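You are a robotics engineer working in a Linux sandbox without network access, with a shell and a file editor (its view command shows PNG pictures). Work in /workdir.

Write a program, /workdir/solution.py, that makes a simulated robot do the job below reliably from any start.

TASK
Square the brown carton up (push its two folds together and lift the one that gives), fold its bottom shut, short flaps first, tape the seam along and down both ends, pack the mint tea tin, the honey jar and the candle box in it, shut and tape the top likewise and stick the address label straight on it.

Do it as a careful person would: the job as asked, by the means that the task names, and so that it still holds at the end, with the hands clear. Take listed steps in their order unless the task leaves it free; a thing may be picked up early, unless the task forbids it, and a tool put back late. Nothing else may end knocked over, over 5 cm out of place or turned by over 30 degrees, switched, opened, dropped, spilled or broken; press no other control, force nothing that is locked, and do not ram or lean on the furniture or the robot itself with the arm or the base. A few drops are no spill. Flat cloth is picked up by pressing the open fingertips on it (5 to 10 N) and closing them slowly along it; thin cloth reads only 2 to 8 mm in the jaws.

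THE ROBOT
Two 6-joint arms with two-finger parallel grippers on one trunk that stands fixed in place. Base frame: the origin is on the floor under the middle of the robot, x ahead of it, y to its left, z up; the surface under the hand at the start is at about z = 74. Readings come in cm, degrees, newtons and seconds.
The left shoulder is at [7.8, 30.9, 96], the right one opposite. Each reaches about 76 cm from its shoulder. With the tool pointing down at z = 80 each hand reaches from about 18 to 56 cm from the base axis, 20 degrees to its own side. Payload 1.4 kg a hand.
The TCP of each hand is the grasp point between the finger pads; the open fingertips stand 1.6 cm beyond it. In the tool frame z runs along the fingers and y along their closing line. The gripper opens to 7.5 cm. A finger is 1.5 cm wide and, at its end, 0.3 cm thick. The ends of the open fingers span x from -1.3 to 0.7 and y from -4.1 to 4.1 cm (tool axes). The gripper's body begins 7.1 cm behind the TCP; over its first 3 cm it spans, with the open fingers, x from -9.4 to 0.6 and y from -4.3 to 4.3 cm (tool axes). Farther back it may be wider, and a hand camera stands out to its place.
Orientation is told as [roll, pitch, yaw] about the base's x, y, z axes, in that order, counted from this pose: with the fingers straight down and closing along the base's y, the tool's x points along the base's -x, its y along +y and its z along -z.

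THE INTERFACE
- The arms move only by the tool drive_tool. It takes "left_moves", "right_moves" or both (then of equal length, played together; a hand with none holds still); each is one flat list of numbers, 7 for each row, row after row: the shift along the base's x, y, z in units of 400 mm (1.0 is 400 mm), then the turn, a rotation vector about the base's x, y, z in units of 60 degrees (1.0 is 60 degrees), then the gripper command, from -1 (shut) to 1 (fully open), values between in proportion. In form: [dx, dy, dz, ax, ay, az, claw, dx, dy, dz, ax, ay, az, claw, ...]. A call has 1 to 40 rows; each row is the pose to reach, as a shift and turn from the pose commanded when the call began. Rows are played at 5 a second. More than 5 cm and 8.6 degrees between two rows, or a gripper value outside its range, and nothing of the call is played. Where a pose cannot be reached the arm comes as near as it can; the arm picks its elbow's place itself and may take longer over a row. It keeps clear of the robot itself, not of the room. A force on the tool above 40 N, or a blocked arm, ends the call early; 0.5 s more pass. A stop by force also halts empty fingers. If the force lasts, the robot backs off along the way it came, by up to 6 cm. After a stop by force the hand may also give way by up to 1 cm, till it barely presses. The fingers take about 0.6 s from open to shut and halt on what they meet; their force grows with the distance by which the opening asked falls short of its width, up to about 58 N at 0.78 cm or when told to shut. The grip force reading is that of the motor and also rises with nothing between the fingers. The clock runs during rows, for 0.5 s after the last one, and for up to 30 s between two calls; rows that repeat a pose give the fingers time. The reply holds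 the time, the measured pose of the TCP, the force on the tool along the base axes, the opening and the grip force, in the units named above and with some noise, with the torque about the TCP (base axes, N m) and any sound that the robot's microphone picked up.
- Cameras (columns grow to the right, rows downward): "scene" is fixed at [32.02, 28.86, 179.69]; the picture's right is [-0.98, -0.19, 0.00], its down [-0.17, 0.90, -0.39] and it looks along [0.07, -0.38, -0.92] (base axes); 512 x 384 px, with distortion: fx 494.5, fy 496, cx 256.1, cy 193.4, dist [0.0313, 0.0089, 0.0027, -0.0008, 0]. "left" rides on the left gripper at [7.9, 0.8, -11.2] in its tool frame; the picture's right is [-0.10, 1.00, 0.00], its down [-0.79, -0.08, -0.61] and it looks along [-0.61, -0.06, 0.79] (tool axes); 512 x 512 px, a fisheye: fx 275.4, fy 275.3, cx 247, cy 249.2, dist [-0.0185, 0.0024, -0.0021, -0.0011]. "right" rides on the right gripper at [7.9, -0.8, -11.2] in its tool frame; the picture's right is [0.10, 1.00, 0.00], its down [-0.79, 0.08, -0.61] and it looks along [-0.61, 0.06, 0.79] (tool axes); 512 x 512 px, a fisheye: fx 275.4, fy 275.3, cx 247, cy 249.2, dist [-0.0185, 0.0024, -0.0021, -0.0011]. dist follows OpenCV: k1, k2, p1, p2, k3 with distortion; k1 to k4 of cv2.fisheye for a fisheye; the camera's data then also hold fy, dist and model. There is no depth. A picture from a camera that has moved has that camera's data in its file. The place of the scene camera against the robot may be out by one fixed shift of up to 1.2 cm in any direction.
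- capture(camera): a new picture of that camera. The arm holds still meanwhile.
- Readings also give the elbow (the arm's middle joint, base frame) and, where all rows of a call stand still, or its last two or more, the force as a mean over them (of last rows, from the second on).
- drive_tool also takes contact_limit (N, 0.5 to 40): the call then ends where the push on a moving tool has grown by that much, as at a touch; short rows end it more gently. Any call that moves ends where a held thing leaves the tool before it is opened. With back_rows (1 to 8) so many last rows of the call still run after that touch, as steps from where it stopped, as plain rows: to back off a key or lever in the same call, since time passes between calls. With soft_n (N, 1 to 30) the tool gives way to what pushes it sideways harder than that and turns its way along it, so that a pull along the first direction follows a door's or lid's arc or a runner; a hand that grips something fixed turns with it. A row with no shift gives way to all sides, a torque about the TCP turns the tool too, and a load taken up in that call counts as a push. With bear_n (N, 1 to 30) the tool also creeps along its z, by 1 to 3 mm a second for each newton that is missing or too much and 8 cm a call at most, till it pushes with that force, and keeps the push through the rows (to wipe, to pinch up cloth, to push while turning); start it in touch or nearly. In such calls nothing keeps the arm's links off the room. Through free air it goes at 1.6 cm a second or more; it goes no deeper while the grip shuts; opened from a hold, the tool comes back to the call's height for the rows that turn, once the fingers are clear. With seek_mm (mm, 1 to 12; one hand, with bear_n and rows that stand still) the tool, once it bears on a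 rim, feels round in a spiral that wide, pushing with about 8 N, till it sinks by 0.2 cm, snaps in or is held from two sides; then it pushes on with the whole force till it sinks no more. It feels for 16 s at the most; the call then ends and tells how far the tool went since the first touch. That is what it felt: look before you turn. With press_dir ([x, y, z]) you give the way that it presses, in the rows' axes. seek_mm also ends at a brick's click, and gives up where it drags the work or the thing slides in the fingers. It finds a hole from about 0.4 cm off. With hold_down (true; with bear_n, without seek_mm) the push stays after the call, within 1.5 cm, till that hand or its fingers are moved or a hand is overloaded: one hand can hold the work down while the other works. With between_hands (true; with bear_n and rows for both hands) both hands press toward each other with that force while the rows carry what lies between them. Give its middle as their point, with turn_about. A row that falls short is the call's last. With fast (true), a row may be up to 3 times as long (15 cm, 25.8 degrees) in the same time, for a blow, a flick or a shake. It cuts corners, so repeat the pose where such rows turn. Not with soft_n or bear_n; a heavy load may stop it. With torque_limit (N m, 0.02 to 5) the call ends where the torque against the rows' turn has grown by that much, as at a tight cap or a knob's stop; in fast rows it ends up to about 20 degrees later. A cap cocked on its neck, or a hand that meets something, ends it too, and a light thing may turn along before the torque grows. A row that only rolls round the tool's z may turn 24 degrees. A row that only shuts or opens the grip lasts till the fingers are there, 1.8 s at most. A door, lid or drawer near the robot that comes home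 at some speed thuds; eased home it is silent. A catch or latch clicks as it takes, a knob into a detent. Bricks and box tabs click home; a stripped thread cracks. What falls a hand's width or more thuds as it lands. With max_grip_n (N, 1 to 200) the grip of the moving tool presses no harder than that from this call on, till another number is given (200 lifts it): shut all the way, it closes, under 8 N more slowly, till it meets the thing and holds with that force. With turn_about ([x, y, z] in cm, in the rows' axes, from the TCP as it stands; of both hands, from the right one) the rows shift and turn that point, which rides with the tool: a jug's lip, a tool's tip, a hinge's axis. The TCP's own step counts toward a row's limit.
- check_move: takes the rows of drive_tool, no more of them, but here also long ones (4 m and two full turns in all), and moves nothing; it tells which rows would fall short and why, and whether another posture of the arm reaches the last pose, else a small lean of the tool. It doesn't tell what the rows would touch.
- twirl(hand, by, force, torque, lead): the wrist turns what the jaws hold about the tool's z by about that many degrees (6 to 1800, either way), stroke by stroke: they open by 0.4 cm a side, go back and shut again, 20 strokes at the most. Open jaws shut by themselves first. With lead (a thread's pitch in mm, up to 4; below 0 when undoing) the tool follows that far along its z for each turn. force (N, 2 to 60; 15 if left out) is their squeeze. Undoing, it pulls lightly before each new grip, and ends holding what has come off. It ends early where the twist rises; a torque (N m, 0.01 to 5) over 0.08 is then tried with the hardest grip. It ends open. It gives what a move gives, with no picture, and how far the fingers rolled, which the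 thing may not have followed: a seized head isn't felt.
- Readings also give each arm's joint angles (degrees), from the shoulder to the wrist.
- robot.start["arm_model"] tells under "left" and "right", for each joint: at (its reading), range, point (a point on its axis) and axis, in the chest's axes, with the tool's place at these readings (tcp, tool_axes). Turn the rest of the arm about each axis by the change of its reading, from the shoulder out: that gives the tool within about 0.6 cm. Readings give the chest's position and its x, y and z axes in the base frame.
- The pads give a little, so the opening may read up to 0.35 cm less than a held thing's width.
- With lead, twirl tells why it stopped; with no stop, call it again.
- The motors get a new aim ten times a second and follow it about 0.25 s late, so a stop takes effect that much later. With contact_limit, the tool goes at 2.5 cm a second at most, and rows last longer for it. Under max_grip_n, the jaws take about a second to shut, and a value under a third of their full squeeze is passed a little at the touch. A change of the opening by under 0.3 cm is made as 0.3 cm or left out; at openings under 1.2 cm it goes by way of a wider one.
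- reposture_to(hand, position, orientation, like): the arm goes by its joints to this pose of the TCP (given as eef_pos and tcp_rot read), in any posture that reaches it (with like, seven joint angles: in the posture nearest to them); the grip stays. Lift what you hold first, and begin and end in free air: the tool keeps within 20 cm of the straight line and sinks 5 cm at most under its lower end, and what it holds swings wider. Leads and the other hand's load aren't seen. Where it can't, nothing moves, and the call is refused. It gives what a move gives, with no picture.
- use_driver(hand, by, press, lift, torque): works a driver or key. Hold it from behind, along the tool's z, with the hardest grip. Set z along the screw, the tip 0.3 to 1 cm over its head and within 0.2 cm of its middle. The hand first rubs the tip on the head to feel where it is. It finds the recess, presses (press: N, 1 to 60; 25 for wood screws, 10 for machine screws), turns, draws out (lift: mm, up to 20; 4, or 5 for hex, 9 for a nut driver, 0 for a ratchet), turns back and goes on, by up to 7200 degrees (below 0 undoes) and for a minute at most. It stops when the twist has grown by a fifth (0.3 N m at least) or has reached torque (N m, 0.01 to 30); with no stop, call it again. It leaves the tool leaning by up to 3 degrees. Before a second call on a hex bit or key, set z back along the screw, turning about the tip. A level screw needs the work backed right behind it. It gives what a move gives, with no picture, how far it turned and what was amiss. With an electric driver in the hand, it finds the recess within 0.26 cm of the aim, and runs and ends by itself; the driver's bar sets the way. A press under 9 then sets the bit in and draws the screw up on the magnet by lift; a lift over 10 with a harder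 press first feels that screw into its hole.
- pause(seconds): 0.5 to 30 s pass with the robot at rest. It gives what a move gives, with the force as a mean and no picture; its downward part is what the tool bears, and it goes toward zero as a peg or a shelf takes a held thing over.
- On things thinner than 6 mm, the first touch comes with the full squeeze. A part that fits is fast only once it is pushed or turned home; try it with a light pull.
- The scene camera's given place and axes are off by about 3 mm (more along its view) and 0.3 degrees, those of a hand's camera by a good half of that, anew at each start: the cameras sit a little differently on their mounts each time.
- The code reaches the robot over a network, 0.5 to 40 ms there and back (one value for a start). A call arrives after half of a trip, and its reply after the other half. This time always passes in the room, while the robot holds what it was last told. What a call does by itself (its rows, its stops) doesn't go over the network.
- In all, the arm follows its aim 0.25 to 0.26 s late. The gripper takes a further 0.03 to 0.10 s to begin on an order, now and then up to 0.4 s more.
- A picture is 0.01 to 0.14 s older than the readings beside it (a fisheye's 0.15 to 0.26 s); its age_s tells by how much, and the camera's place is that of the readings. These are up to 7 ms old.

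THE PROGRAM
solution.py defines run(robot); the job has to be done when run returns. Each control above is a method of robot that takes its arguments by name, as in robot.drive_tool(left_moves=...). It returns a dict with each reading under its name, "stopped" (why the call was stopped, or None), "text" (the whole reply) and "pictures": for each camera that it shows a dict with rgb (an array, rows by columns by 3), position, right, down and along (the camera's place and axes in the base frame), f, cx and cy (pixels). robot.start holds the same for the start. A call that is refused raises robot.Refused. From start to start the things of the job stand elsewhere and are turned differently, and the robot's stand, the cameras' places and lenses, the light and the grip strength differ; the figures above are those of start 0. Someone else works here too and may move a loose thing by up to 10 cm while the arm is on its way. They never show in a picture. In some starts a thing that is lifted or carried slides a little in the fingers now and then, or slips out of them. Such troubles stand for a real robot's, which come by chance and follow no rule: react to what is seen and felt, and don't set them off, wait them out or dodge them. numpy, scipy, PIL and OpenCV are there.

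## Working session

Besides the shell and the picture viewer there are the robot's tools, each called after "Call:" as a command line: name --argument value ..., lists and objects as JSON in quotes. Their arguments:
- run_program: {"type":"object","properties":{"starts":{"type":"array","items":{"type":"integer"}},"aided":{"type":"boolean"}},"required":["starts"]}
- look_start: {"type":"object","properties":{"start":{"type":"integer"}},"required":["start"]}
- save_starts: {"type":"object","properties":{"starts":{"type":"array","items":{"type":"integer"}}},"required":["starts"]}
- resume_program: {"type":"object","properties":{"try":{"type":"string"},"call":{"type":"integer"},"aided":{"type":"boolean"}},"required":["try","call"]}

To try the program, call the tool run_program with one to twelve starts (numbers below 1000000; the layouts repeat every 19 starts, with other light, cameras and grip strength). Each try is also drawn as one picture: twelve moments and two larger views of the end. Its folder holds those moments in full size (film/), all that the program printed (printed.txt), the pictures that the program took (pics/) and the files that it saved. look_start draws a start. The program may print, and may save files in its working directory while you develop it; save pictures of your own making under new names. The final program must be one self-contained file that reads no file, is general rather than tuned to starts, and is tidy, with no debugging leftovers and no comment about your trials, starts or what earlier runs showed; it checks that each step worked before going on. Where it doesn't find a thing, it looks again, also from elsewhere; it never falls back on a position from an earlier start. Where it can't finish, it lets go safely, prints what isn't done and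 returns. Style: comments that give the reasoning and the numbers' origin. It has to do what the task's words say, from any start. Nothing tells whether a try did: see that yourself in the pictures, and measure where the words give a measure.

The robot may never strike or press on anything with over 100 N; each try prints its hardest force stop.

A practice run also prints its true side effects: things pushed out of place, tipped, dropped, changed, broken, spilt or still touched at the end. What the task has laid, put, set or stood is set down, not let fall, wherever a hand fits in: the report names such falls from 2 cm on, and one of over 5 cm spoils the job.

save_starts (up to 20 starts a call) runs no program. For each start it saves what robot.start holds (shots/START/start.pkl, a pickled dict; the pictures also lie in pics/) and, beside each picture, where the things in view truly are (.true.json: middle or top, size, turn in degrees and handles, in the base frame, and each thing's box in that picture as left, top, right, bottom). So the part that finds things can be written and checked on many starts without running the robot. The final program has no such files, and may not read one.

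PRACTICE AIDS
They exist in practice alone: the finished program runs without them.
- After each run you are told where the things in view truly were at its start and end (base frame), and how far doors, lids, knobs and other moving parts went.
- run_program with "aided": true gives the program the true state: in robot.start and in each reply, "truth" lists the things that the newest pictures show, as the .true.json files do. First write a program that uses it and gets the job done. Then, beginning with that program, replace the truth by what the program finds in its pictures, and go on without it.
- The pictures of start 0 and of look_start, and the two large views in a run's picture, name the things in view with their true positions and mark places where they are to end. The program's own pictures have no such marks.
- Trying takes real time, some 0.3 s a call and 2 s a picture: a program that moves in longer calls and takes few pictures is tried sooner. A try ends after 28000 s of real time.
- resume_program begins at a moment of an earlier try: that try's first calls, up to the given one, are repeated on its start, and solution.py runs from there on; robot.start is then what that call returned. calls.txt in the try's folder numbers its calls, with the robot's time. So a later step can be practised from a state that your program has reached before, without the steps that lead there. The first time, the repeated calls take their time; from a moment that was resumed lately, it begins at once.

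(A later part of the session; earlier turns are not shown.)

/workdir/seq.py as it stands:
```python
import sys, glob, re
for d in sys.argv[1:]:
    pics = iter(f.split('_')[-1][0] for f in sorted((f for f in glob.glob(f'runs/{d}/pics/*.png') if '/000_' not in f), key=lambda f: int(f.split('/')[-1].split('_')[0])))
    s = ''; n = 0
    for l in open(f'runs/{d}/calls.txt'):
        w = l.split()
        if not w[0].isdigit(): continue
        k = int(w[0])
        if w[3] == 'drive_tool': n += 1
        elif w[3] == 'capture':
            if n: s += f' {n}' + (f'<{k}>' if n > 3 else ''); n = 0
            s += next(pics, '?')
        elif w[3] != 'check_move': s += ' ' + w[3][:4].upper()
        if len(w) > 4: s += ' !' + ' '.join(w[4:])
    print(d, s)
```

Call:
run_program --starts '[4025,4026,4027,4028,4029,4030,4031,4032,4033]'

```text
start 4025: the program ran to its end; ended at 1822 s after 1830 calls; force stops 0; side effects: none; picture: runs/149_start4025/film.png
truly, at the start (base frame, cm): brown carton middle [32.5, -11.0, 74.2], turned -90.0 degrees; mint tea tin middle [26.5, 24.4, 78.0], turned -90.0 degrees; brown carton inside top [28.3, -11.0, 81.8], turned -90.0 degrees; honey jar middle [26.5, 17.0, 77.8], turned -90.0 degrees; candle box middle [26.5, 9.6, 77.1], turned 0.0 degrees; address label middle [44.4, 17.0, 81.5], turned -90.0 degrees; brown carton left wall middle [32.5, -7.5, 74.8], turned to 2.0 degrees (shut 90.0, open 0.0); brown carton left bottom flap middle [24.3, -7.5, 74.8], turned to 0.0 degrees (shut 90.0, open 0.0); label feeder middle [47.0, 17.0, 77.7], turned -90.0 degrees; brown carton front bottom flap middle [23.9, -11.0, 74.2], turned to 0.0 degrees (shut 90.0, open 0.0); gift tray middle [26.5, 17.0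, 74.7], turned -90.0 degrees; brown carton left top flap middle [40.8, -7.5, 74.8], turned to 0.0 degrees (shut 90.0, open 0.0); brown carton front top flap middle [41.2, -11.0, 74.2], turned to 0.0 degrees (shut 90.0, open 0.0); brown carton back wall middle [32.5, -26.0, 75.1], turned to 178.0 degrees (shut 90.0, open 0.0); brown carton back bottom flap middle [23.9, -26.0, 75.1], turned to 0.0 degrees (shut 90.0, open 0.0); brown carton back top flap middle [41.2, -26.0, 75.1], turned to 0.0 degrees (shut 90.0, open 0.0)
truly, at the end (base frame, cm): brown carton middle [44.4, -15.2, 79.0], turned -56.0 degrees; address label middle [35.7, -20.7, 84.3], turned -146.0 degrees; red tape gun middle [35.5, -50.0, 76.9], turned 0.0 degrees; brown carton back top flap middle [35.2, -22.2, 83.8], turned to 90.1 degrees (shut 90.0, open 0.0); brown carton right top flap middle [42.3, -26.0, 82.9], turned to 97.6 degrees (shut 90.0, open 0.0); brown carton back wall middle [32.1, -24.3, 79.0], turned to 92.4 degrees (shut 90.0, open 0.0); brown carton right wall middle [44.5, -29.0, 79.0], turned to 87.6 degrees (shut 90.0, open 0.0); brown carton front top flap middle [41.3, -17.3, 84.0], turned to 87.4 degrees (shut 90.0, open 0.0); brown carton left top flap middle [34.2, -13.6, 83.4], turned to 89.8 degrees (shut 90.0, open 0.0); gift tray middle [26.5, 17.0, 74.7], turned -90.0 degrees; label feeder middle [47.0, 17.0, 77.7], turned -90.0 degrees; brown carton left wall middle [31.9, -10.5, 79.0], turned to 87.6 degrees (shut 90.0, open 0.0)
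truly, parts that move: brown carton left wall turns from 90 (shut) to 0 (open) degrees: 2 at the start, 2 to 135 on the way, 87.6 at the end; brown carton left bottom flap turns from 90 (shut) to 0 (open) degrees: 0 at the start, 0 to 153.9 on the way, 89.7 at the end; brown carton front bottom flap turns from 90 (shut) to 0 (open) degrees: 0 at the start, -55 to 90.4 on the way, 90 at the end; brown carton left top flap turns from 90 (shut) to 0 (open) degrees: 0 at the start, -59.5 to 103.4 on the way, 89.8 at the end; brown carton front top flap turns from 90 (shut) to 0 (open) degrees: 0 at the start, -62.3 to 87.4 on the way, 87.4 at the end; brown carton back wall turns from 90 (shut) to 0 (open) degrees: 178 at the start, 45 to 178 on the way, 92.4 at the end; brown carton back bottom flap turns from 90 (shut) to 0 (open) degrees: 0 at the start, -50.4 to 90.5 on the way, 90 at the end; brown carton back top flap turns from 90 (shut) to 0 (open) degrees: 0 at the start, -69 to 90.5 on the way, 90.1 at the end
An attempt to make room beside the carton failed: stopped in row 5 (right hand): the held thing left the tool; the commanded pose is now the measured one.
An attempt to tape its bottom failed: the tape gun does not roll along the carton.
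An attempt to pack the mint tea tin failed: stopped in row 4 (left hand): the held thing left the tool; the commanded pose is now the measured one.

start 4026: the program ran to its end; ended at 1921 s after 1930 calls; force stops 0; side effects: none; picture: runs/149_start4026/film.png
truly, at the start (base frame, cm): brown carton middle [49.4, -17.7, 74.2], turned -72.0 degrees; mint tea tin middle [50.4, 8.8, 78.0], turned 177.0 degrees; brown carton inside top [45.4, -19.1, 81.8], turned -72.0 degrees; honey jar middle [43.0, 9.2, 77.8], turned 177.0 degrees; candle box middle [35.6, 9.6, 77.1], turned -93.0 degrees; address label middle [61.5, 13.9, 81.5], turned -84.0 degrees; brown carton left bottom flap middle [40.5, -17.0, 74.8], turned to 0.0 degrees (shut 90.0, open 0.0); brown carton front bottom flap middle [41.2, -20.5, 74.2], turned to 0.0 degrees (shut 90.0, open 0.0); brown carton left wall middle [48.3, -14.4, 74.8], turned to 2.0 degrees (shut 90.0, open 0.0); brown carton back bottom flap middle [46.0, -34.7, 75.1], turned to 0.0 degrees (shut 90.0, open 0.0); brown carton left top flap middle [56.1, -11.8, 74.8], turned to 0.0 degrees (shut 90.0, open 0.0); brown carton back wall middle [54.2, -32.0, 75.1], turned to 178.0 degrees (shut 90.0, open 0.0); brown carton front top flap middle [57.6, -15.0, 74.2], turned to 0.0 degrees (shut 90.0, open 0.0); gift tray middle [43.0, 9.2, 74.7], turned 177.0 degrees; brown carton back top flap middle [62.3, -29.2, 75.1], turned to 0.0 degrees (shut 90.0, open 0.0)
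truly, at the end (base frame, cm): brown carton middle [45.3, -13.3, 79.0], turned -53.0 degrees; address label middle [37.1, -18.8, 84.1], turned -143.0 degrees; brown carton back top flap middle [36.4, -20.7, 83.8], turned to 90.1 degrees (shut 90.0, open 0.0); brown carton back wall middle [33.3, -22.9, 79.0], turned to 92.3 degrees (shut 90.0, open 0.0); brown carton right top flap middle [43.6, -24.1, 83.0], turned to 96.9 degrees (shut 90.0, open 0.0); brown carton right wall middle [46.0, -27.1, 79.0], turned to 87.7 degrees (shut 90.0, open 0.0); brown carton front top flap middle [42.2, -15.6, 83.9], turned to 89.2 degrees (shut 90.0, open 0.0); red tape gun middle [50.2, -51.4, 76.9], turned 0.0 degrees; brown carton left top flap middle [35.0, -12.1, 83.4], turned to 89.8 degrees (shut 90.0, open 0.0); brown carton left wall middle [32.6, -9.2, 79.0], turned to 87.7 degrees (shut 90.0, open 0.0)
truly, parts that move: brown carton left bottom flap turns from 90 (shut) to 0 (open) degrees: 0 at the start, -1.9 to 153.6 on the way, 89.7 at the end; brown carton front bottom flap turns from 90 (shut) to 0 (open) degrees: 0 at the start, -55.8 to 90.4 on the way, 90 at the end; brown carton left wall turns from 90 (shut) to 0 (open) degrees: 2 at the start, 2 to 135 on the way, 87.7 at the end; brown carton back bottom flap turns from 90 (shut) to 0 (open) degrees: 0 at the start, -52.7 to 90.5 on the way, 90 at the end; brown carton left top flap turns from 90 (shut) to 0 (open) degrees: 0 at the start, -65 to 106.7 on the way, 89.8 at the end; brown carton back wall turns from 90 (shut) to 0 (open) degrees: 178 at the start, 45 to 178 on the way, 92.3 at the end; brown carton front top flap turns from 90 (shut) to 0 (open) degrees: 0 at the start, -53.2 to 90.3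 on the way, 89.2 at the end; brown carton back top flap turns from 90 (shut) to 0 (open) degrees: 0 at the start, -69.4 to 90.5 on the way, 90.1 at the end
An attempt to fold its bottom failed: the left hand is held up.
An attempt to fold its bottom failed: the left hand is held up.

start 4027: the program ran to its end; ended at 1580 s after 1544 calls; force stops 0; side effects: none; picture: runs/149_start4027/film.png
truly, at the start (base frame, cm): brown carton middle [40.7, -8.1, 74.2], turned -85.0 degrees; mint tea tin middle [31.5, 24.4, 78.0], turned -90.0 degrees; brown carton inside top [36.5, -8.5, 81.8], turned -85.0 degrees; honey jar middle [31.5, 17.0, 77.8], turned -90.0 degrees; candle box middle [31.5, 9.6, 77.1], turned 0.0 degrees; address label middle [49.4, 17.0, 81.5], turned -90.0 degrees; gift tray middle [31.5, 17.0, 74.7], turned -90.0 degrees; brown carton left bottom flap middle [32.2, -5.3, 74.8], turned to 0.0 degrees (shut 90.0, open 0.0); brown carton front bottom flap middle [32.1, -8.8, 74.2], turned to 0.0 degrees (shut 90.0, open 0.0); brown carton back bottom flap middle [33.3, -23.8, 75.1], turned to 0.0 degrees (shut 90.0, open 0.0); brown carton left wall middle [40.4, -4.6, 74.8], turned to 2.0 degrees (shut 90.0, open 0.0); label feeder middle [52.0, 17.0, 77.7], turned -90.0 degrees; brown carton back wall middle [41.9, -23.1, 75.1], turned to 178.0 degrees (shut 90.0, open 0.0); brown carton left top flap middle [48.7, -4.0, 74.8], turned to 0.0 degrees (shut 90.0, open 0.0); brown carton front top flap middle [49.3, -7.4, 74.2], turned to 0.0 degrees (shut 90.0, open 0.0); brown carton back top flap middle [50.5, -22.4, 75.1], turned to 0.0 degrees (shut 90.0, open 0.0)
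truly, at the end (base frame, cm): brown carton middle [45.9, -15.0, 79.1], turned -58.0 degrees; address label middle [37.0, -20.3, 84.1], turned -149.0 degrees; brown carton back top flap middle [36.3, -21.5, 83.8], turned to 90.1 degrees (shut 90.0, open 0.0); brown carton right top flap middle [43.3, -25.6, 82.9], turned to 97.9 degrees (shut 90.0, open 0.0); brown carton back wall middle [33.1, -23.5, 79.0], turned to 91.8 degrees (shut 90.0, open 0.0); red tape gun middle [40.7, -49.7, 76.9], turned 2.0 degrees; brown carton right wall middle [45.4, -28.7, 79.0], turned to 88.2 degrees (shut 90.0, open 0.0); brown carton front top flap middle [42.6, -17.0, 83.9], turned to 89.9 degrees (shut 90.0, open 0.0); brown carton left top flap middle [35.6, -12.9, 83.5], turned to 89.8 degrees (shut 90.0, open 0.0); gift tray middle [31.5, 17.0, 74.7], turned -90.0 degrees; brown carton left wall middle [33.5, -9.7, 79.0], turned to 88.2 degrees (shut 90.0, open 0.0)
truly, parts that move: brown carton left bottom flap turns from 90 (shut) to 0 (open) degrees: 0 at the start, -1.4 to 151.5 on the way, 89.7 at the end; brown carton front bottom flap turns from 90 (shut) to 0 (open) degrees: 0 at the start, -49.6 to 90.4 on the way, 89.7 at the end; brown carton back bottom flap turns from 90 (shut) to 0 (open) degrees: 0 at the start, -55.8 to 90.4 on the way, 89.7 at the end; brown carton left wall turns from 90 (shut) to 0 (open) degrees: 2 at the start, 2 to 135 on the way, 88.2 at the end; brown carton back wall turns from 90 (shut) to 0 (open) degrees: 178 at the start, 45 to 178 on the way, 91.8 at the end; brown carton left top flap turns from 90 (shut) to 0 (open) degrees: 0 at the start, -62 to 104.2 on the way, 89.8 at the end; brown carton front top flap turns from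 90 (shut) to 0 (open) degrees: 0 at the start, -47 to 89.9 on the way, 89.9 at the end; brown carton back top flap turns from 90 (shut) to 0 (open) degrees: 0 at the start, -65 to 90.3 on the way, 90.1 at the end

start 4028: the program ran to its end; ended at 1558 s after 1610 calls; force stops 0; side effects: none; picture: runs/149_start4028/film.png
truly, at the start (base frame, cm): brown carton middle [40.9, -18.6, 74.2], turned -93.0 degrees; mint tea tin middle [34.6, 16.5, 78.0], turned -92.0 degrees; brown carton inside top [36.7, -18.4, 81.8], turned -93.0 degrees; honey jar middle [34.4, 9.1, 77.8], turned -92.0 degrees; candle box middle [34.1, 1.7, 77.1], turned -2.0 degrees; address label middle [53.9, 17.1, 81.5], turned -107.0 degrees; brown carton left bottom flap middle [32.8, -14.7, 74.8], turned to 0.0 degrees (shut 90.0, open 0.0); brown carton front bottom flap middle [32.3, -18.1, 74.2], turned to 0.0 degrees (shut 90.0, open 0.0); gift tray middle [34.4, 9.1, 74.7], turned -92.0 degrees; brown carton left wall middle [41.1, -15.1, 74.8], turned to 2.0 degrees (shut 90.0, open 0.0); brown carton back bottom flap middle [31.4, -33.1, 75.1], turned to 0.0 degrees (shut 90.0, open 0.0); brown carton back wall middle [40.0, -33.6, 75.1], turned to 178.0 degrees (shut 90.0, open 0.0); brown carton left top flap middle [49.3, -15.6, 74.8], turned to 0.0 degrees (shut 90.0, open 0.0); brown carton front top flap middle [49.5, -19.1, 74.2], turned to 0.0 degrees (shut 90.0, open 0.0); brown carton back top flap middle [48.6, -34.1, 75.1], turned to 0.0 degrees (shut 90.0, open 0.0); label feeder middle [56.4, 16.3, 77.7], turned -107.0 degrees
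truly, at the end (base frame, cm): brown carton middle [43.9, -15.6, 79.0], turned -56.0 degrees; address label middle [34.5, -20.6, 84.0], turned -145.0 degrees; brown carton back top flap middle [34.7, -22.5, 83.8], turned to 90.2 degrees (shut 90.0, open 0.0); brown carton right top flap middle [41.7, -26.3, 82.8], turned to 99.0 degrees (shut 90.0, open 0.0); brown carton back wall middle [31.5, -24.7, 79.0], turned to 92.4 degrees (shut 90.0, open 0.0); brown carton right wall middle [44.0, -29.4, 79.0], turned to 87.6 degrees (shut 90.0, open 0.0); red tape gun middle [44.5, -52.4, 76.9], turned -7.0 degrees; brown carton front top flap middle [40.7, -17.7, 83.8], turned to 89.9 degrees (shut 90.0, open 0.0); brown carton left top flap middle [33.7, -13.9, 83.4], turned to 89.9 degrees (shut 90.0, open 0.0); brown carton left wall middle [31.4, -10.9, 79.0], turned to 87.6 degrees (shut 90.0, open 0.0)
truly, parts that move: brown carton left bottom flap turns from 90 (shut) to 0 (open) degrees: 0 at the start, 0 to 153.4 on the way, 89.7 at the end; brown carton front bottom flap turns from 90 (shut) to 0 (open) degrees: 0 at the start, -56.3 to 90.4 on the way, 90 at the end; brown carton left wall turns from 90 (shut) to 0 (open) degrees: 2 at the start, 2 to 135 on the way, 87.6 at the end; brown carton back bottom flap turns from 90 (shut) to 0 (open) degrees: 0 at the start, -49.6 to 90.2 on the way, 90 at the end; brown carton back wall turns from 90 (shut) to 0 (open) degrees: 178 at the start, 45 to 178 on the way, 92.4 at the end; brown carton left top flap turns from 90 (shut) to 0 (open) degrees: 0 at the start, -59.8 to 103.4 on the way, 89.9 at the end; brown carton front top flap turns from 90 (shut) to 0 (open) degrees: 0 at the start, -70.2 to 89.9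 on the way, 89.9 at the end; brown carton back top flap turns from 90 (shut) to 0 (open) degrees: 0 at the start, -58.1 to 90.6 on the way, 90.2 at the end

start 4029: the program ran to its end; ended at 1584 s after 1548 calls; force stops 0; side effects: none; picture: runs/149_start4029/film.png
truly, at the start (base frame, cm): mint tea tin middle [26.2, 20.3, 78.0], turned -75.0 degrees; brown carton inside top [29.2, -16.3, 81.8], turned -116.0 degrees; honey jar middle [28.1, 13.2, 77.8], turned -75.0 degrees; candle box middle [30.0, 6.0, 77.1], turned 15.0 degrees; address label middle [45.9, 7.9, 81.5], turned -99.0 degrees; brown carton left wall middle [34.6, -15.0, 74.8], turned to 2.0 degrees (shut 90.0, open 0.0); brown carton left top flap middle [42.0, -18.7, 74.8], turned to 0.0 degrees (shut 90.0, open 0.0); brown carton front top flap middle [40.7, -22.0, 74.2], turned to 0.0 degrees (shut 90.0, open 0.0); brown carton left bottom flap middle [27.2, -11.3, 74.8], turned to 0.0 degrees (shut 90.0, open 0.0); gift tray middle [28.1, 13.2, 74.7], turned -75.0 degrees; brown carton front bottom flap middle [25.3, -14.3, 74.2], turned to 0.0 degrees (shut 90.0, open 0.0); brown carton back wall middle [26.3, -31.6, 75.1], turned to 178.0 degrees (shut 90.0, open 0.0); brown carton back top flap middle [34.1, -35.4, 75.1], turned to 0.0 degrees (shut 90.0, open 0.0); brown carton back bottom flap middle [18.6, -27.7, 75.1], turned to 0.0 degrees (shut 90.0, open 0.0); label feeder middle [48.5, 7.6, 77.7], turned -99.0 degrees; leaflet middle [67.0, -26.2, 87.3], turned -100.0 degrees
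truly, at the end (base frame, cm): brown carton middle [44.3, -18.6, 79.0], turned -60.0 degrees; address label middle [35.4, -23.8, 84.0], turned -150.0 degrees; brown carton back top flap middle [34.6, -25.0, 83.8], turned to 90.1 degrees (shut 90.0, open 0.0); brown carton right top flap middle [41.4, -29.2, 82.9], turned to 98.5 degrees (shut 90.0, open 0.0); brown carton back wall middle [31.3, -26.9, 79.0], turned to 92.5 degrees (shut 90.0, open 0.0); brown carton right wall middle [43.4, -32.4, 79.0], turned to 87.5 degrees (shut 90.0, open 0.0); red tape gun middle [36.0, -57.7, 76.9], turned -17.0 degrees; brown carton front top flap middle [40.9, -20.6, 83.8], turned to 89.7 degrees (shut 90.0, open 0.0); brown carton left top flap middle [34.2, -16.3, 83.4], turned to 89.8 degrees (shut 90.0, open 0.0); brown carton left wall middle [32.1, -13.1, 79.0], turned to 87.5 degrees (shut 90.0, open 0.0); gift tray middle [28.1, 13.2, 74.7], turned -75.0 degrees
truly, parts that move: brown carton left wall turns from 90 (shut) to 0 (open) degrees: 2 at the start, 2 to 135 on the way, 87.5 at the end; brown carton left top flap turns from 90 (shut) to 0 (open) degrees: 0 at the start, -62.5 to 104.4 on the way, 89.8 at the end; brown carton front top flap turns from 90 (shut) to 0 (open) degrees: 0 at the start, -60.3 to 89.7 on the way, 89.7 at the end; brown carton left bottom flap turns from 90 (shut) to 0 (open) degrees: 0 at the start, -8.3 to 161.1 on the way, 89.7 at the end; brown carton front bottom flap turns from 90 (shut) to 0 (open) degrees: 0 at the start, -47.6 to 90.5 on the way, 89.7 at the end; brown carton back wall turns from 90 (shut) to 0 (open) degrees: 178 at the start, 45 to 178 on the way, 92.5 at the end; brown carton back top flap turns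 from 90 (shut) to 0 (open) degrees: 0 at the start, -78 to 90.6 on the way, 90.1 at the end; brown carton back bottom flap turns from 90 (shut) to 0 (open) degrees: 0 at the start, -57.4 to 90.5 on the way, 90 at the end

start 4030: the program ran to its end; ended at 2043 s after 2099 calls; force stops 0; side effects: none; picture: runs/149_start4030/film.png
truly, at the start (base frame, cm): brown carton middle [33.2, -12.8, 74.2], turned -94.0 degrees; mint tea tin middle [28.1, 5.7, 78.0], turned 95.0 degrees; brown carton inside top [29.0, -12.5, 81.8], turned -94.0 degrees; honey jar middle [27.5, 13.1, 77.8], turned 95.0 degrees; candle box middle [26.8, 20.5, 77.1], turned -175.0 degrees; address label middle [42.4, 10.8, 81.5], turned -73.0 degrees; gift tray middle [27.5, 13.1, 74.7], turned 95.0 degrees; label feeder middle [44.9, 11.6, 77.7], turned -73.0 degrees; brown carton left wall middle [33.5, -9.3, 74.8], turned to 2.0 degrees (shut 90.0, open 0.0); brown carton front bottom flap middle [24.6, -12.2, 74.2], turned to 0.0 degrees (shut 90.0, open 0.0); brown carton left bottom flap middle [25.3, -8.7, 74.8], turned to 0.0 degrees (shut 90.0, open 0.0); brown carton back wall middle [32.1, -27.8, 75.1], turned to 178.0 degrees (shut 90.0, open 0.0); brown carton back bottom flap middle [23.5, -27.1, 75.1], turned to 0.0 degrees (shut 90.0, open 0.0); brown carton left top flap middle [41.7, -9.9, 74.8], turned to 0.0 degrees (shut 90.0, open 0.0); brown carton front top flap middle [41.8, -13.4, 74.2], turned to 0.0 degrees (shut 90.0, open 0.0); brown carton right wall middle [31.9, -31.3, 74.4], turned to 2.0 degrees (shut 90.0, open 0.0)
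truly, at the end (base frame, cm): brown carton middle [44.8, -15.5, 79.0], turned -57.0 degrees; address label middle [36.6, -21.2, 84.2], turned -146.0 degrees; red tape gun middle [35.4, -52.6, 76.9], turned 11.0 degrees; brown carton back top flap middle [35.5, -22.3, 83.8], turned to 90.1 degrees (shut 90.0, open 0.0); brown carton right top flap middle [42.5, -26.2, 82.9], turned to 97.1 degrees (shut 90.0, open 0.0); brown carton back wall middle [32.3, -24.4, 79.0], turned to 92.2 degrees (shut 90.0, open 0.0); brown carton right wall middle [44.7, -29.3, 79.0], turned to 87.8 degrees (shut 90.0, open 0.0); brown carton front top flap middle [41.6, -17.6, 83.9], turned to 89.0 degrees (shut 90.0, open 0.0); brown carton left top flap middle [34.6, -13.7, 83.4], turned to 89.8 degrees (shut 90.0, open 0.0); brown carton left wall middle [32.4, -10.6, 79.0], turned to 87.8 degrees (shut 90.0, open 0.0); gift tray middle [27.5, 13.1, 74.7], turned 95.0 degrees
truly, parts that move: brown carton left wall turns from 90 (shut) to 0 (open) degrees: 2 at the start, 2 to 135 on the way, 87.8 at the end; brown carton front bottom flap turns from 90 (shut) to 0 (open) degrees: 0 at the start, -51.5 to 90.4 on the way, 90 at the end; brown carton left bottom flap turns from 90 (shut) to 0 (open) degrees: 0 at the start, 0 to 153.6 on the way, 89.7 at the end; brown carton back wall turns from 90 (shut) to 0 (open) degrees: 178 at the start, 45 to 178 on the way, 92.2 at the end; brown carton back bottom flap turns from 90 (shut) to 0 (open) degrees: 0 at the start, -54.3 to 90.2 on the way, 90 at the end; brown carton left top flap turns from 90 (shut) to 0 (open) degrees: 0 at the start, -61.5 to 105.1 on the way, 89.8 at the end; brown carton front top flap turns from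 90 (shut) to 0 (open) degrees: 0 at the start, -86.5 to 90.3 on the way, 89 at the end; brown carton right wall turns from 90 (shut) to 0 (open) degrees: 2 at the start, 2 to 135 on the way, 87.8 at the end
An attempt to tape its bottom failed: the tape gun does not roll along the carton.
An attempt to fold the top failed: the long flaps do not stay as they are bent.
An attempt to fold the top failed: the long flaps do not stay as they are bent.

start 4031: the program ran to its end; ended at 1537 s after 1581 calls; force stops 0; side effects: none; picture: runs/149_start4031/film.png
truly, at the start (base frame, cm): brown carton middle [37.5, -16.0, 74.2], turned -90.0 degrees; mint tea tin middle [31.1, 2.7, 78.0], turned 95.0 degrees; brown carton inside top [33.3, -16.0, 81.8], turned -90.0 degrees; honey jar middle [30.4, 10.1, 77.8], turned 95.0 degrees; candle box middle [29.7, 17.5, 77.1], turned -175.0 degrees; address label middle [49.4, 12.0, 81.5], turned -90.0 degrees; gift tray middle [30.4, 10.1, 74.7], turned 95.0 degrees; brown carton left wall middle [37.5, -12.5, 74.8], turned to 2.0 degrees (shut 90.0, open 0.0); brown carton front bottom flap middle [28.9, -16.0, 74.2], turned to 0.0 degrees (shut 90.0, open 0.0); brown carton left bottom flap middle [29.3, -12.5, 74.8], turned to 0.0 degrees (shut 90.0, open 0.0); brown carton back wall middle [37.5, -31.0, 75.1], turned to 178.0 degrees (shut 90.0, open 0.0); brown carton back bottom flap middle [28.9, -31.0, 75.1], turned to 0.0 degrees (shut 90.0, open 0.0); brown carton front top flap middle [46.2, -16.0, 74.2], turned to 0.0 degrees (shut 90.0, open 0.0); brown carton left top flap middle [45.8, -12.5, 74.8], turned to 0.0 degrees (shut 90.0, open 0.0); brown carton back top flap middle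 [46.2, -31.0, 75.1], turned to 0.0 degrees (shut 90.0, open 0.0); label feeder middle [52.0, 12.0, 77.7], turned -90.0 degrees
truly, at the end (base frame, cm): brown carton middle [44.9, -14.5, 79.0], turned -57.0 degrees; address label middle [36.2, -19.7, 84.1], turned -147.0 degrees; brown carton back top flap middle [35.5, -21.2, 83.8], turned to 90.2 degrees (shut 90.0, open 0.0); brown carton right top flap middle [42.5, -25.2, 82.9], turned to 98.5 degrees (shut 90.0, open 0.0); brown carton back wall middle [32.3, -23.3, 79.0], turned to 92.2 degrees (shut 90.0, open 0.0); red tape gun middle [40.8, -55.4, 76.9], turned 1.0 degrees; brown carton right wall middle [44.7, -28.3, 79.0], turned to 87.8 degrees (shut 90.0, open 0.0); brown carton front top flap middle [41.7, -16.5, 83.9], turned to 89.2 degrees (shut 90.0, open 0.0); brown carton left top flap middle [34.7, -12.6, 83.4], turned to 89.8 degrees (shut 90.0, open 0.0); brown carton back bottom flap middle [35.5, -21.2, 74.2], turned to 90.0 degrees (shut 90.0, open 0.0); brown carton left wall middle [32.5, -9.5, 79.0], turned to 87.8 degrees (shut 90.0, open 0.0)
truly, parts that move: brown carton left wall turns from 90 (shut) to 0 (open) degrees: 2 at the start, 2 to 135 on the way, 87.8 at the end; brown carton front bottom flap turns from 90 (shut) to 0 (open) degrees: 0 at the start, -54.9 to 90.6 on the way, 90 at the end; brown carton left bottom flap turns from 90 (shut) to 0 (open) degrees: 0 at the start, 0 to 158.3 on the way, 89.7 at the end; brown carton back wall turns from 90 (shut) to 0 (open) degrees: 178 at the start, 45 to 178 on the way, 92.2 at the end; brown carton back bottom flap turns from 90 (shut) to 0 (open) degrees: 0 at the start, -49.8 to 90.2 on the way, 90 at the end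; brown carton front top flap turns from 90 (shut) to 0 (open) degrees: 0 at the start, -57.5 to 89.2 on the way, 89.2 at the end; brown carton left top flap turns from 90 (shut) to 0 (open) degrees: 0 at the start, -59.3 to 106.5 on the way, 89.8 at the end; brown carton back top flap turns from 90 (shut) to 0 (open) degrees: 0 at the start, -67.4 to 90.6 on the way, 90.2 at the end

start 4032: the program ran to its end; ended at 1614 s after 1642 calls; force stops 0; side effects: none; picture: runs/149_start4032/film.png
truly, at the start (base frame, cm): brown carton middle [39.3, -21.0, 74.2], turned -99.0 degrees; mint tea tin middle [34.9, 15.4, 78.0], turned -81.0 degrees; brown carton inside top [35.1, -20.4, 81.8], turned -99.0 degrees; honey jar middle [36.0, 8.1, 77.8], turned -81.0 degrees; candle box middle [37.1, 0.8, 77.1], turned 9.0 degrees; address label middle [54.2, 9.6, 81.5], turned -85.0 degrees; brown carton front bottom flap middle [30.7, -19.6, 74.2], turned to 0.0 degrees (shut 90.0, open 0.0); brown carton left bottom flap middle [31.7, -16.2, 74.8], turned to 0.0 degrees (shut 90.0, open 0.0); brown carton left wall middle [39.8, -17.6, 74.8], turned to 2.0 degrees (shut 90.0, open 0.0); brown carton back bottom flap middle [28.4, -34.4, 75.1], turned to 0.0 degrees (shut 90.0, open 0.0); brown carton back wall middle [36.9, -35.8, 75.1], turned to 178.0 degrees (shut 90.0, open 0.0); brown carton left top flap middle [48.0, -18.9, 74.8], turned to 0.0 degrees (shut 90.0, open 0.0); brown carton front top flap middle [47.8, -22.4, 74.2], turned to 0.0 degrees (shut 90.0, open 0.0); brown carton back top flap middle [45.4, -37.2, 75.1], turned to 0.0 degrees (shut 90.0, open 0.0); gift tray middle [36.0, 8.1, 74.7], turned -81.0 degrees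; red tape gun middle [44.9, -59.1, 76.9], turned 11.0 degrees
truly, at the end (base frame, cm): brown carton middle [44.9, -14.2, 79.0], turned -56.0 degrees; address label middle [36.2, -20.3, 84.0], turned -145.0 degrees; brown carton back top flap middle [35.8, -21.2, 83.8], turned to 90.2 degrees (shut 90.0, open 0.0); brown carton right top flap middle [42.8, -25.0, 82.9], turned to 97.7 degrees (shut 90.0, open 0.0); brown carton back wall middle [32.6, -23.4, 79.0], turned to 92.5 degrees (shut 90.0, open 0.0); brown carton right wall middle [45.1, -28.0, 79.0], turned to 87.5 degrees (shut 90.0, open 0.0); red tape gun middle [45.1, -59.0, 76.9], turned 12.0 degrees; brown carton front top flap middle [41.8, -16.3, 83.8], turned to 89.9 degrees (shut 90.0, open 0.0); brown carton left top flap middle [34.7, -12.6, 83.4], turned to 89.9 degrees (shut 90.0, open 0.0); brown carton left wall middle [32.5, -9.6, 79.0], turned to 87.5 degrees (shut 90.0, open 0.0)
truly, parts that move: brown carton front bottom flap turns from 90 (shut) to 0 (open) degrees: 0 at the start, -51.9 to 90.7 on the way, 90 at the end; brown carton left bottom flap turns from 90 (shut) to 0 (open) degrees: 0 at the start, 0 to 157.3 on the way, 89.7 at the end; brown carton left wall turns from 90 (shut) to 0 (open) degrees: 2 at the start, 2 to 135 on the way, 87.5 at the end; brown carton back bottom flap turns from 90 (shut) to 0 (open) degrees: 0 at the start, -54.4 to 90 on the way, 90 at the end; brown carton back wall turns from 90 (shut) to 0 (open) degrees: 178 at the start, 45 to 178 on the way, 92.5 at the end; brown carton left top flap turns from 90 (shut) to 0 (open) degrees: 0 at the start, -56.4 to 104.4 on the way, 89.9 at the end; brown carton front top flap turns from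 90 (shut) to 0 (open) degrees: 0 at the start, -59.6 to 90.3 on the way, 89.9 at the end; brown carton back top flap turns from 90 (shut) to 0 (open) degrees: 0 at the start, -65.5 to 90.5 on the way, 90.2 at the end

start 4033: the program ran to its end; ended at 1556 s after 1629 calls; force stops 0; side effects: none; picture: runs/149_start4033/film.png
truly, at the start (base frame, cm): brown carton middle [43.8, -11.3, 74.2], turned -76.0 degrees; mint tea tin middle [36.4, 19.0, 78.0], turned 79.0 degrees; brown carton inside top [39.8, -12.3, 81.8], turned -76.0 degrees; honey jar middle [37.8, 26.3, 77.8], turned 79.0 degrees; candle box middle [39.2, 33.6, 77.1], turned 169.0 degrees; address label middle [54.4, 15.8, 81.5], turned -74.0 degrees; brown carton left bottom flap middle [35.0, -9.9, 74.8], turned to 0.0 degrees (shut 90.0, open 0.0); brown carton front bottom flap middle [35.5, -13.4, 74.2], turned to 0.0 degrees (shut 90.0, open 0.0); brown carton left wall middle [43.0, -7.9, 74.8], turned to 2.0 degrees (shut 90.0, open 0.0); gift tray middle [37.8, 26.3, 74.7], turned 79.0 degrees; brown carton back bottom flap middle [39.0, -27.9, 75.1], turned to 0.0 degrees (shut 90.0, open 0.0); brown carton back wall middle [47.4, -25.9, 75.1], turned to 178.0 degrees (shut 90.0, open 0.0); brown carton left top flap middle [51.0, -6.0, 74.8], turned to 0.0 degrees (shut 90.0, open 0.0); brown carton front top flap middle [52.2, -9.3, 74.2], turned to 0.0 degrees (shut 90.0, open 0.0); label feeder middle [56.9, 16.5, 77.7], turned -74.0 degrees; brown carton back top flap middle [55.8, -23.8, 75.1], turned to 0.0 degrees (shut 90.0, open 0.0)
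truly, at the end (base frame, cm): brown carton middle [44.4, -14.8, 79.0], turned -57.0 degrees; address label middle [35.8, -20.8, 84.0], turned -145.0 degrees; brown carton back top flap middle [35.1, -21.6, 83.8], turned to 90.2 degrees (shut 90.0, open 0.0); brown carton right top flap middle [42.1, -25.5, 83.0], turned to 96.8 degrees (shut 90.0, open 0.0); brown carton back wall middle [31.9, -23.7, 79.0], turned to 92.4 degrees (shut 90.0, open 0.0); brown carton right wall middle [44.3, -28.6, 79.0], turned to 87.6 degrees (shut 90.0, open 0.0); red tape gun middle [44.7, -54.8, 76.9], turned 1.0 degrees; gift tray middle [37.8, 26.3, 74.7], turned 79.0 degrees; brown carton front top flap middle [41.2, -16.9, 83.8], turned to 90.2 degrees (shut 90.0, open 0.0); brown carton left top flap middle [34.2, -13.0, 83.4], turned to 89.9 degrees (shut 90.0, open 0.0); brown carton back bottom flap middle [35.1, -21.6, 74.2], turned to 90.0 degrees (shut 90.0, open 0.0); brown carton left wall middle [32.0, -9.9, 79.0], turned to 87.6 degrees (shut 90.0, open 0.0)
truly, parts that move: brown carton left bottom flap turns from 90 (shut) to 0 (open) degrees: 0 at the start, 0 to 157.6 on the way, 89.7 at the end; brown carton front bottom flap turns from 90 (shut) to 0 (open) degrees: 0 at the start, -54.5 to 90.6 on the way, 90 at the end; brown carton left wall turns from 90 (shut) to 0 (open) degrees: 2 at the start, 2 to 135 on the way, 87.6 at the end; brown carton back bottom flap turns from 90 (shut) to 0 (open) degrees: 0 at the start, -51.4 to 90.2 on the way, 90 at the end; brown carton back wall turns from 90 (shut) to 0 (open) degrees: 178 at the start, 45 to 178 on the way, 92.4 at the end; brown carton left top flap turns from 90 (shut) to 0 (open) degrees: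 0 at the start, -56.2 to 104.9 on the way, 89.9 at the end; brown carton front top flap turns from 90 (shut) to 0 (open) degrees: 0 at the start, -54.6 to 90.2 on the way, 90.2 at the end; brown carton back top flap turns from 90 (shut) to 0 (open) degrees: 0 at the start, -63.4 to 90.5 on the way, 90.2 at the end
```

```bash
cd /workdir; python3 seq.py 149_start4025 149_start4026 149_start4030 149_start4028 | sed 's/\( 1[lr]\)\{8,\}//g'; cat > /tmp/m.py <<'E'
import sys, cv2, numpy as np, glob
fs=sorted(glob.glob(f'/workdir/runs/{sys.argv[1]}_start*/film.png')); ims=[]
for f in fs:
    d=f[:-9]; last=sorted(glob.glob(d+'/pics/*scene.png'),key=lambda f:int(f.split('/')[-1].split('_')[0]))[-1]
    im=cv2.imread(last); cv2.putText(im,d[-4:],(5,20),0,0.7,(0,255,255),2); ims.append(im)
while len(ims)%3: ims.append(0*ims[0])
cv2.imwrite('/workdir/v/a.png',np.vstack([np.hstack(ims[i:i+3]) for i in range(0,len(ims),3)]))
E
python3 /tmp/m.py 149
```

```text
149_start4025  2s 2r 2l 1l 2r 1r 2rs 9<144>r 1r 1r 1rs 2rs 13<187>rs 3rls PAUS 17<233>l 1rs 3rs 10<266>l 1rs 3lrs PAUS 17<315>l 1rs PAUS 40<401>l 1rs 3ls PAUS 60<535>l 1rs 2rs 9<564>lls 6<579>l 56<692>rs 4<702>l 1rs 2l 1l 1r 2r 1r 1r 1rs 3rs 9<759>lls 4<770>l 58<887>rs 4<897>l 1l 1r 2rs 16<942>l 1rs 3rs 8<971>l 1rs PAUS 25<1027>r 1ls PAUS 22<1077>l 1rs 2ls 11<1110>l 1rs 1l 1l 1r 1r 3ls 9<1153>ls 7<1169>ls 2rs 9<1195>rs 5<1207>rs 3ls 10<1237>l 1rs 2rs 8<1264>rs 7<1280>rs 1l 1rs PAUS 43<1376>rs PAUS 61<1501>l 1rs 2lrs 14<1541>l 1rs 2rs 10<1572>lls 6<1587>l 56<1700>rs REPO 4<1711>l 1l 1r 1l 1rs 2ls 2ls 13<1763>ls 3rs 8<1789>rs 1rs 15<1825>rs
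149_start4026  2s 2r 2l 1l 2r 1r 2rs 15<156>rs 3rls PAUS 17<202>l 1rs 3ls 10<235>l 1rs 2lrs PAUS 16<280>l 1rs PAUS 39<364>l 1rs 27<423>l 1rs 3ls 10<456>l 1rs 2lrs PAUS 15<499>l 1rs PAUS 36<577>l 1rs 3ls 54<698>l 1rs 3lrs 15<742>l 1rs PAUS 36<820>l 1rs 2rs 10<851>lls 6<866>l 62<991>rs 4<1001>l 1l 1r 2rs 12<1038>l 1rs 3rs 10<1071>l 1rs PAUS 20<1117>r 1ls PAUS 21<1165>l 1rs 2ls 11<1198>ls 7<1214>ls 2rs 8<1238>rs 7<1254>rs 3ls 10<1284>l 1rs 3rs 8<1313>rs 7<1329>rs 1l 1rs PAUS 46<1431>rs PAUS 53<1540>l 1rs 2lrs 15<1582>l 1rs 2lrs 14<1622>l 1rs 3rs 10<1655>lls 6<1670>l 61<1793>rs 4<1803>l 1l 1r 1l 1rs 2ls 2ls 17<1863>ls 3rs 8<1889>rs 1rs 15<1925>rs
149_start4030  2s 2r 2l 1l 2r 1r 2rs 11<148>rs 3rls PAUS 17<194>l 1rs 3ls 1ls 10<231>l 1rs 2lrs PAUS 17<278>l 1rs PAUS 40<364>l 1rs 3ls PAUS 58<494>l 1rs 2lrs 15<536>l 1rs 3rs 10<569>lls 5<582>l 58<699>rs 5<711>l 1rs 2l 1l 1r 2r 1r 1r 1rs 2rs 10<768>lls 4<779>l 57<894>rs 4<904>l 1l 1r 3rs 12<943>l 1rs 3rs 10<976>l 1rs PAUS 21<1024>r 1ls PAUS 24<1078>l 1rs 2rs 9<1107>rs 4<1117>rs 2rs 8<1141>rs 7<1157>rs 2ls 11<1187>ls 7<1203>ls 1l 1rs PAUS 46<1305>rs PAUS 57<1422>l 1rs 3l 1rs 1l 1rs 3lrs 18<1490>l 1rs PAUS 45<1586>l 1rs 1l 1rs 3l 1rs 1l 1rs 3lrs 22<1669>l 1rs PAUS 43<1761>l 1rs 4<1774>lrs 14<1805>l 1rs 2rs 10<1836>lls 6<1851>l 58<1968>rs 5<1980>l 1l 1r 1l 1rs 2ls 2ls 16<2038>ls 3rs 8<2064>rs 1rs 12<2094>rs
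149_start4028  2s 2r 2l 1l 2r 1r 2rs 15<156>rs 3rls PAUS 17<202>l 1rs 3ls 10<235>l 1rs 2lrs PAUS 17<282>l 1rs PAUS 42<372>l 1rs 4<385>ls PAUS 59<506>l 1rs 2lrs 15<548>l 1rs 3rs 10<581>lls 6<596>l 54<705>rs 5<717>l 1l 1r 2rs 14<758>l 1rs 3rs 10<791>l 1rs PAUS 21<839>r 1ls PAUS 25<895>l 1rs 2ls 11<928>ls 7<944>ls 2rs 9<970>rs 4<980>rs 3ls 10<1010>l 1rs 2rs 10<1041>rs 7<1057>rs 1l 1rs PAUS 42<1151>rs PAUS 57<1268>l 1rs 2lrs 13<1306>l 1rs 3rs 10<1339>lls 6<1354>l 61<1477>rs 4<1487>l 1l 1r 1l 1rs 2ls 2ls 17<1547>ls 2rs 8<1571>rs 1rs 14<1605>rs
```

View /workdir/v/a.png

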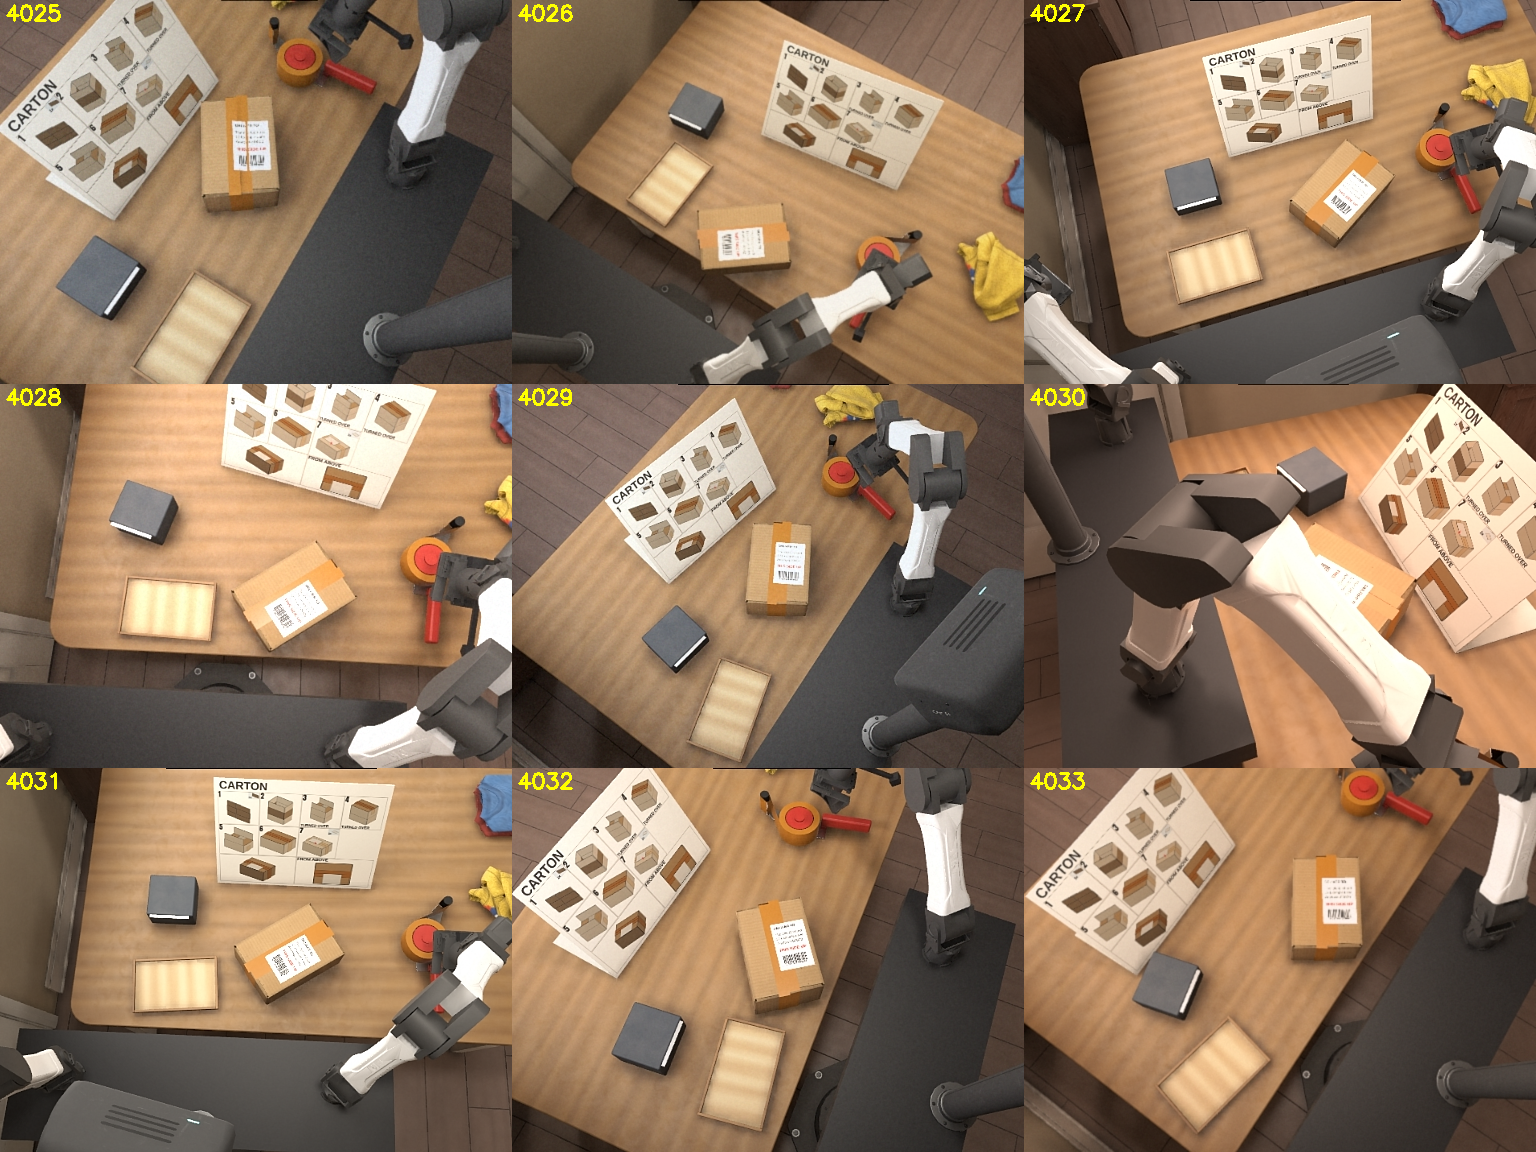

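```bash
cd /workdir && cat > q9.py <<'E'
import sys, glob, cv2, numpy as np
d = sys.argv[1]; want = [int(a) for a in sys.argv[3:]]; n=int(sys.argv[2])
files = iter(sorted((f for f in glob.glob(f'runs/{d}/pics/*.png') if '/000_' not in f), key=lambda f: int(f.split('/')[-1].split('_')[0])))
at = {int(l.split()[0]): next(files) for l in open(f'runs/{d}/calls.txt') if l.split()[0].isdigit() and l.split()[3] == 'capture'}
ks = [k for k in at if any(a <= k <= b for a, b in zip(want[::2], want[1::2]))]; print(ks)
ims=[]
for k in ks:
    im=np.zeros((512,512,3),np.uint8); a=cv2.imread(at[k]); im[:len(a)]=a; cv2.putText(im,str(k),(5,20),0,0.7,(0,255,255),2); ims.append(im[:400])
while len(ims)%n: ims.append(0*ims[0])
out=np.vstack([np.hstack(ims[i:i+n]) for i in range(0,len(ims),n)]); s=min(1,1600/out.shape[1])
cv2.imwrite('v/a.png',cv2.resize(out,None,fx=s,fy=s,interpolation=cv2.INTER_AREA))
E
python3 q9.py 149_start4030 4 1305 1306 1422 1426 1490 1494 1586 1590; cp v/a.png v/b.png; python3 q9.py 149_start4030 4 582 582 711 711 720 727 904 911
```

```text
[1305, 1306, 1422, 1425, 1426, 1490, 1493, 1494, 1586, 1589, 1590]
[582, 711, 720, 723, 726, 904, 907, 910]
```

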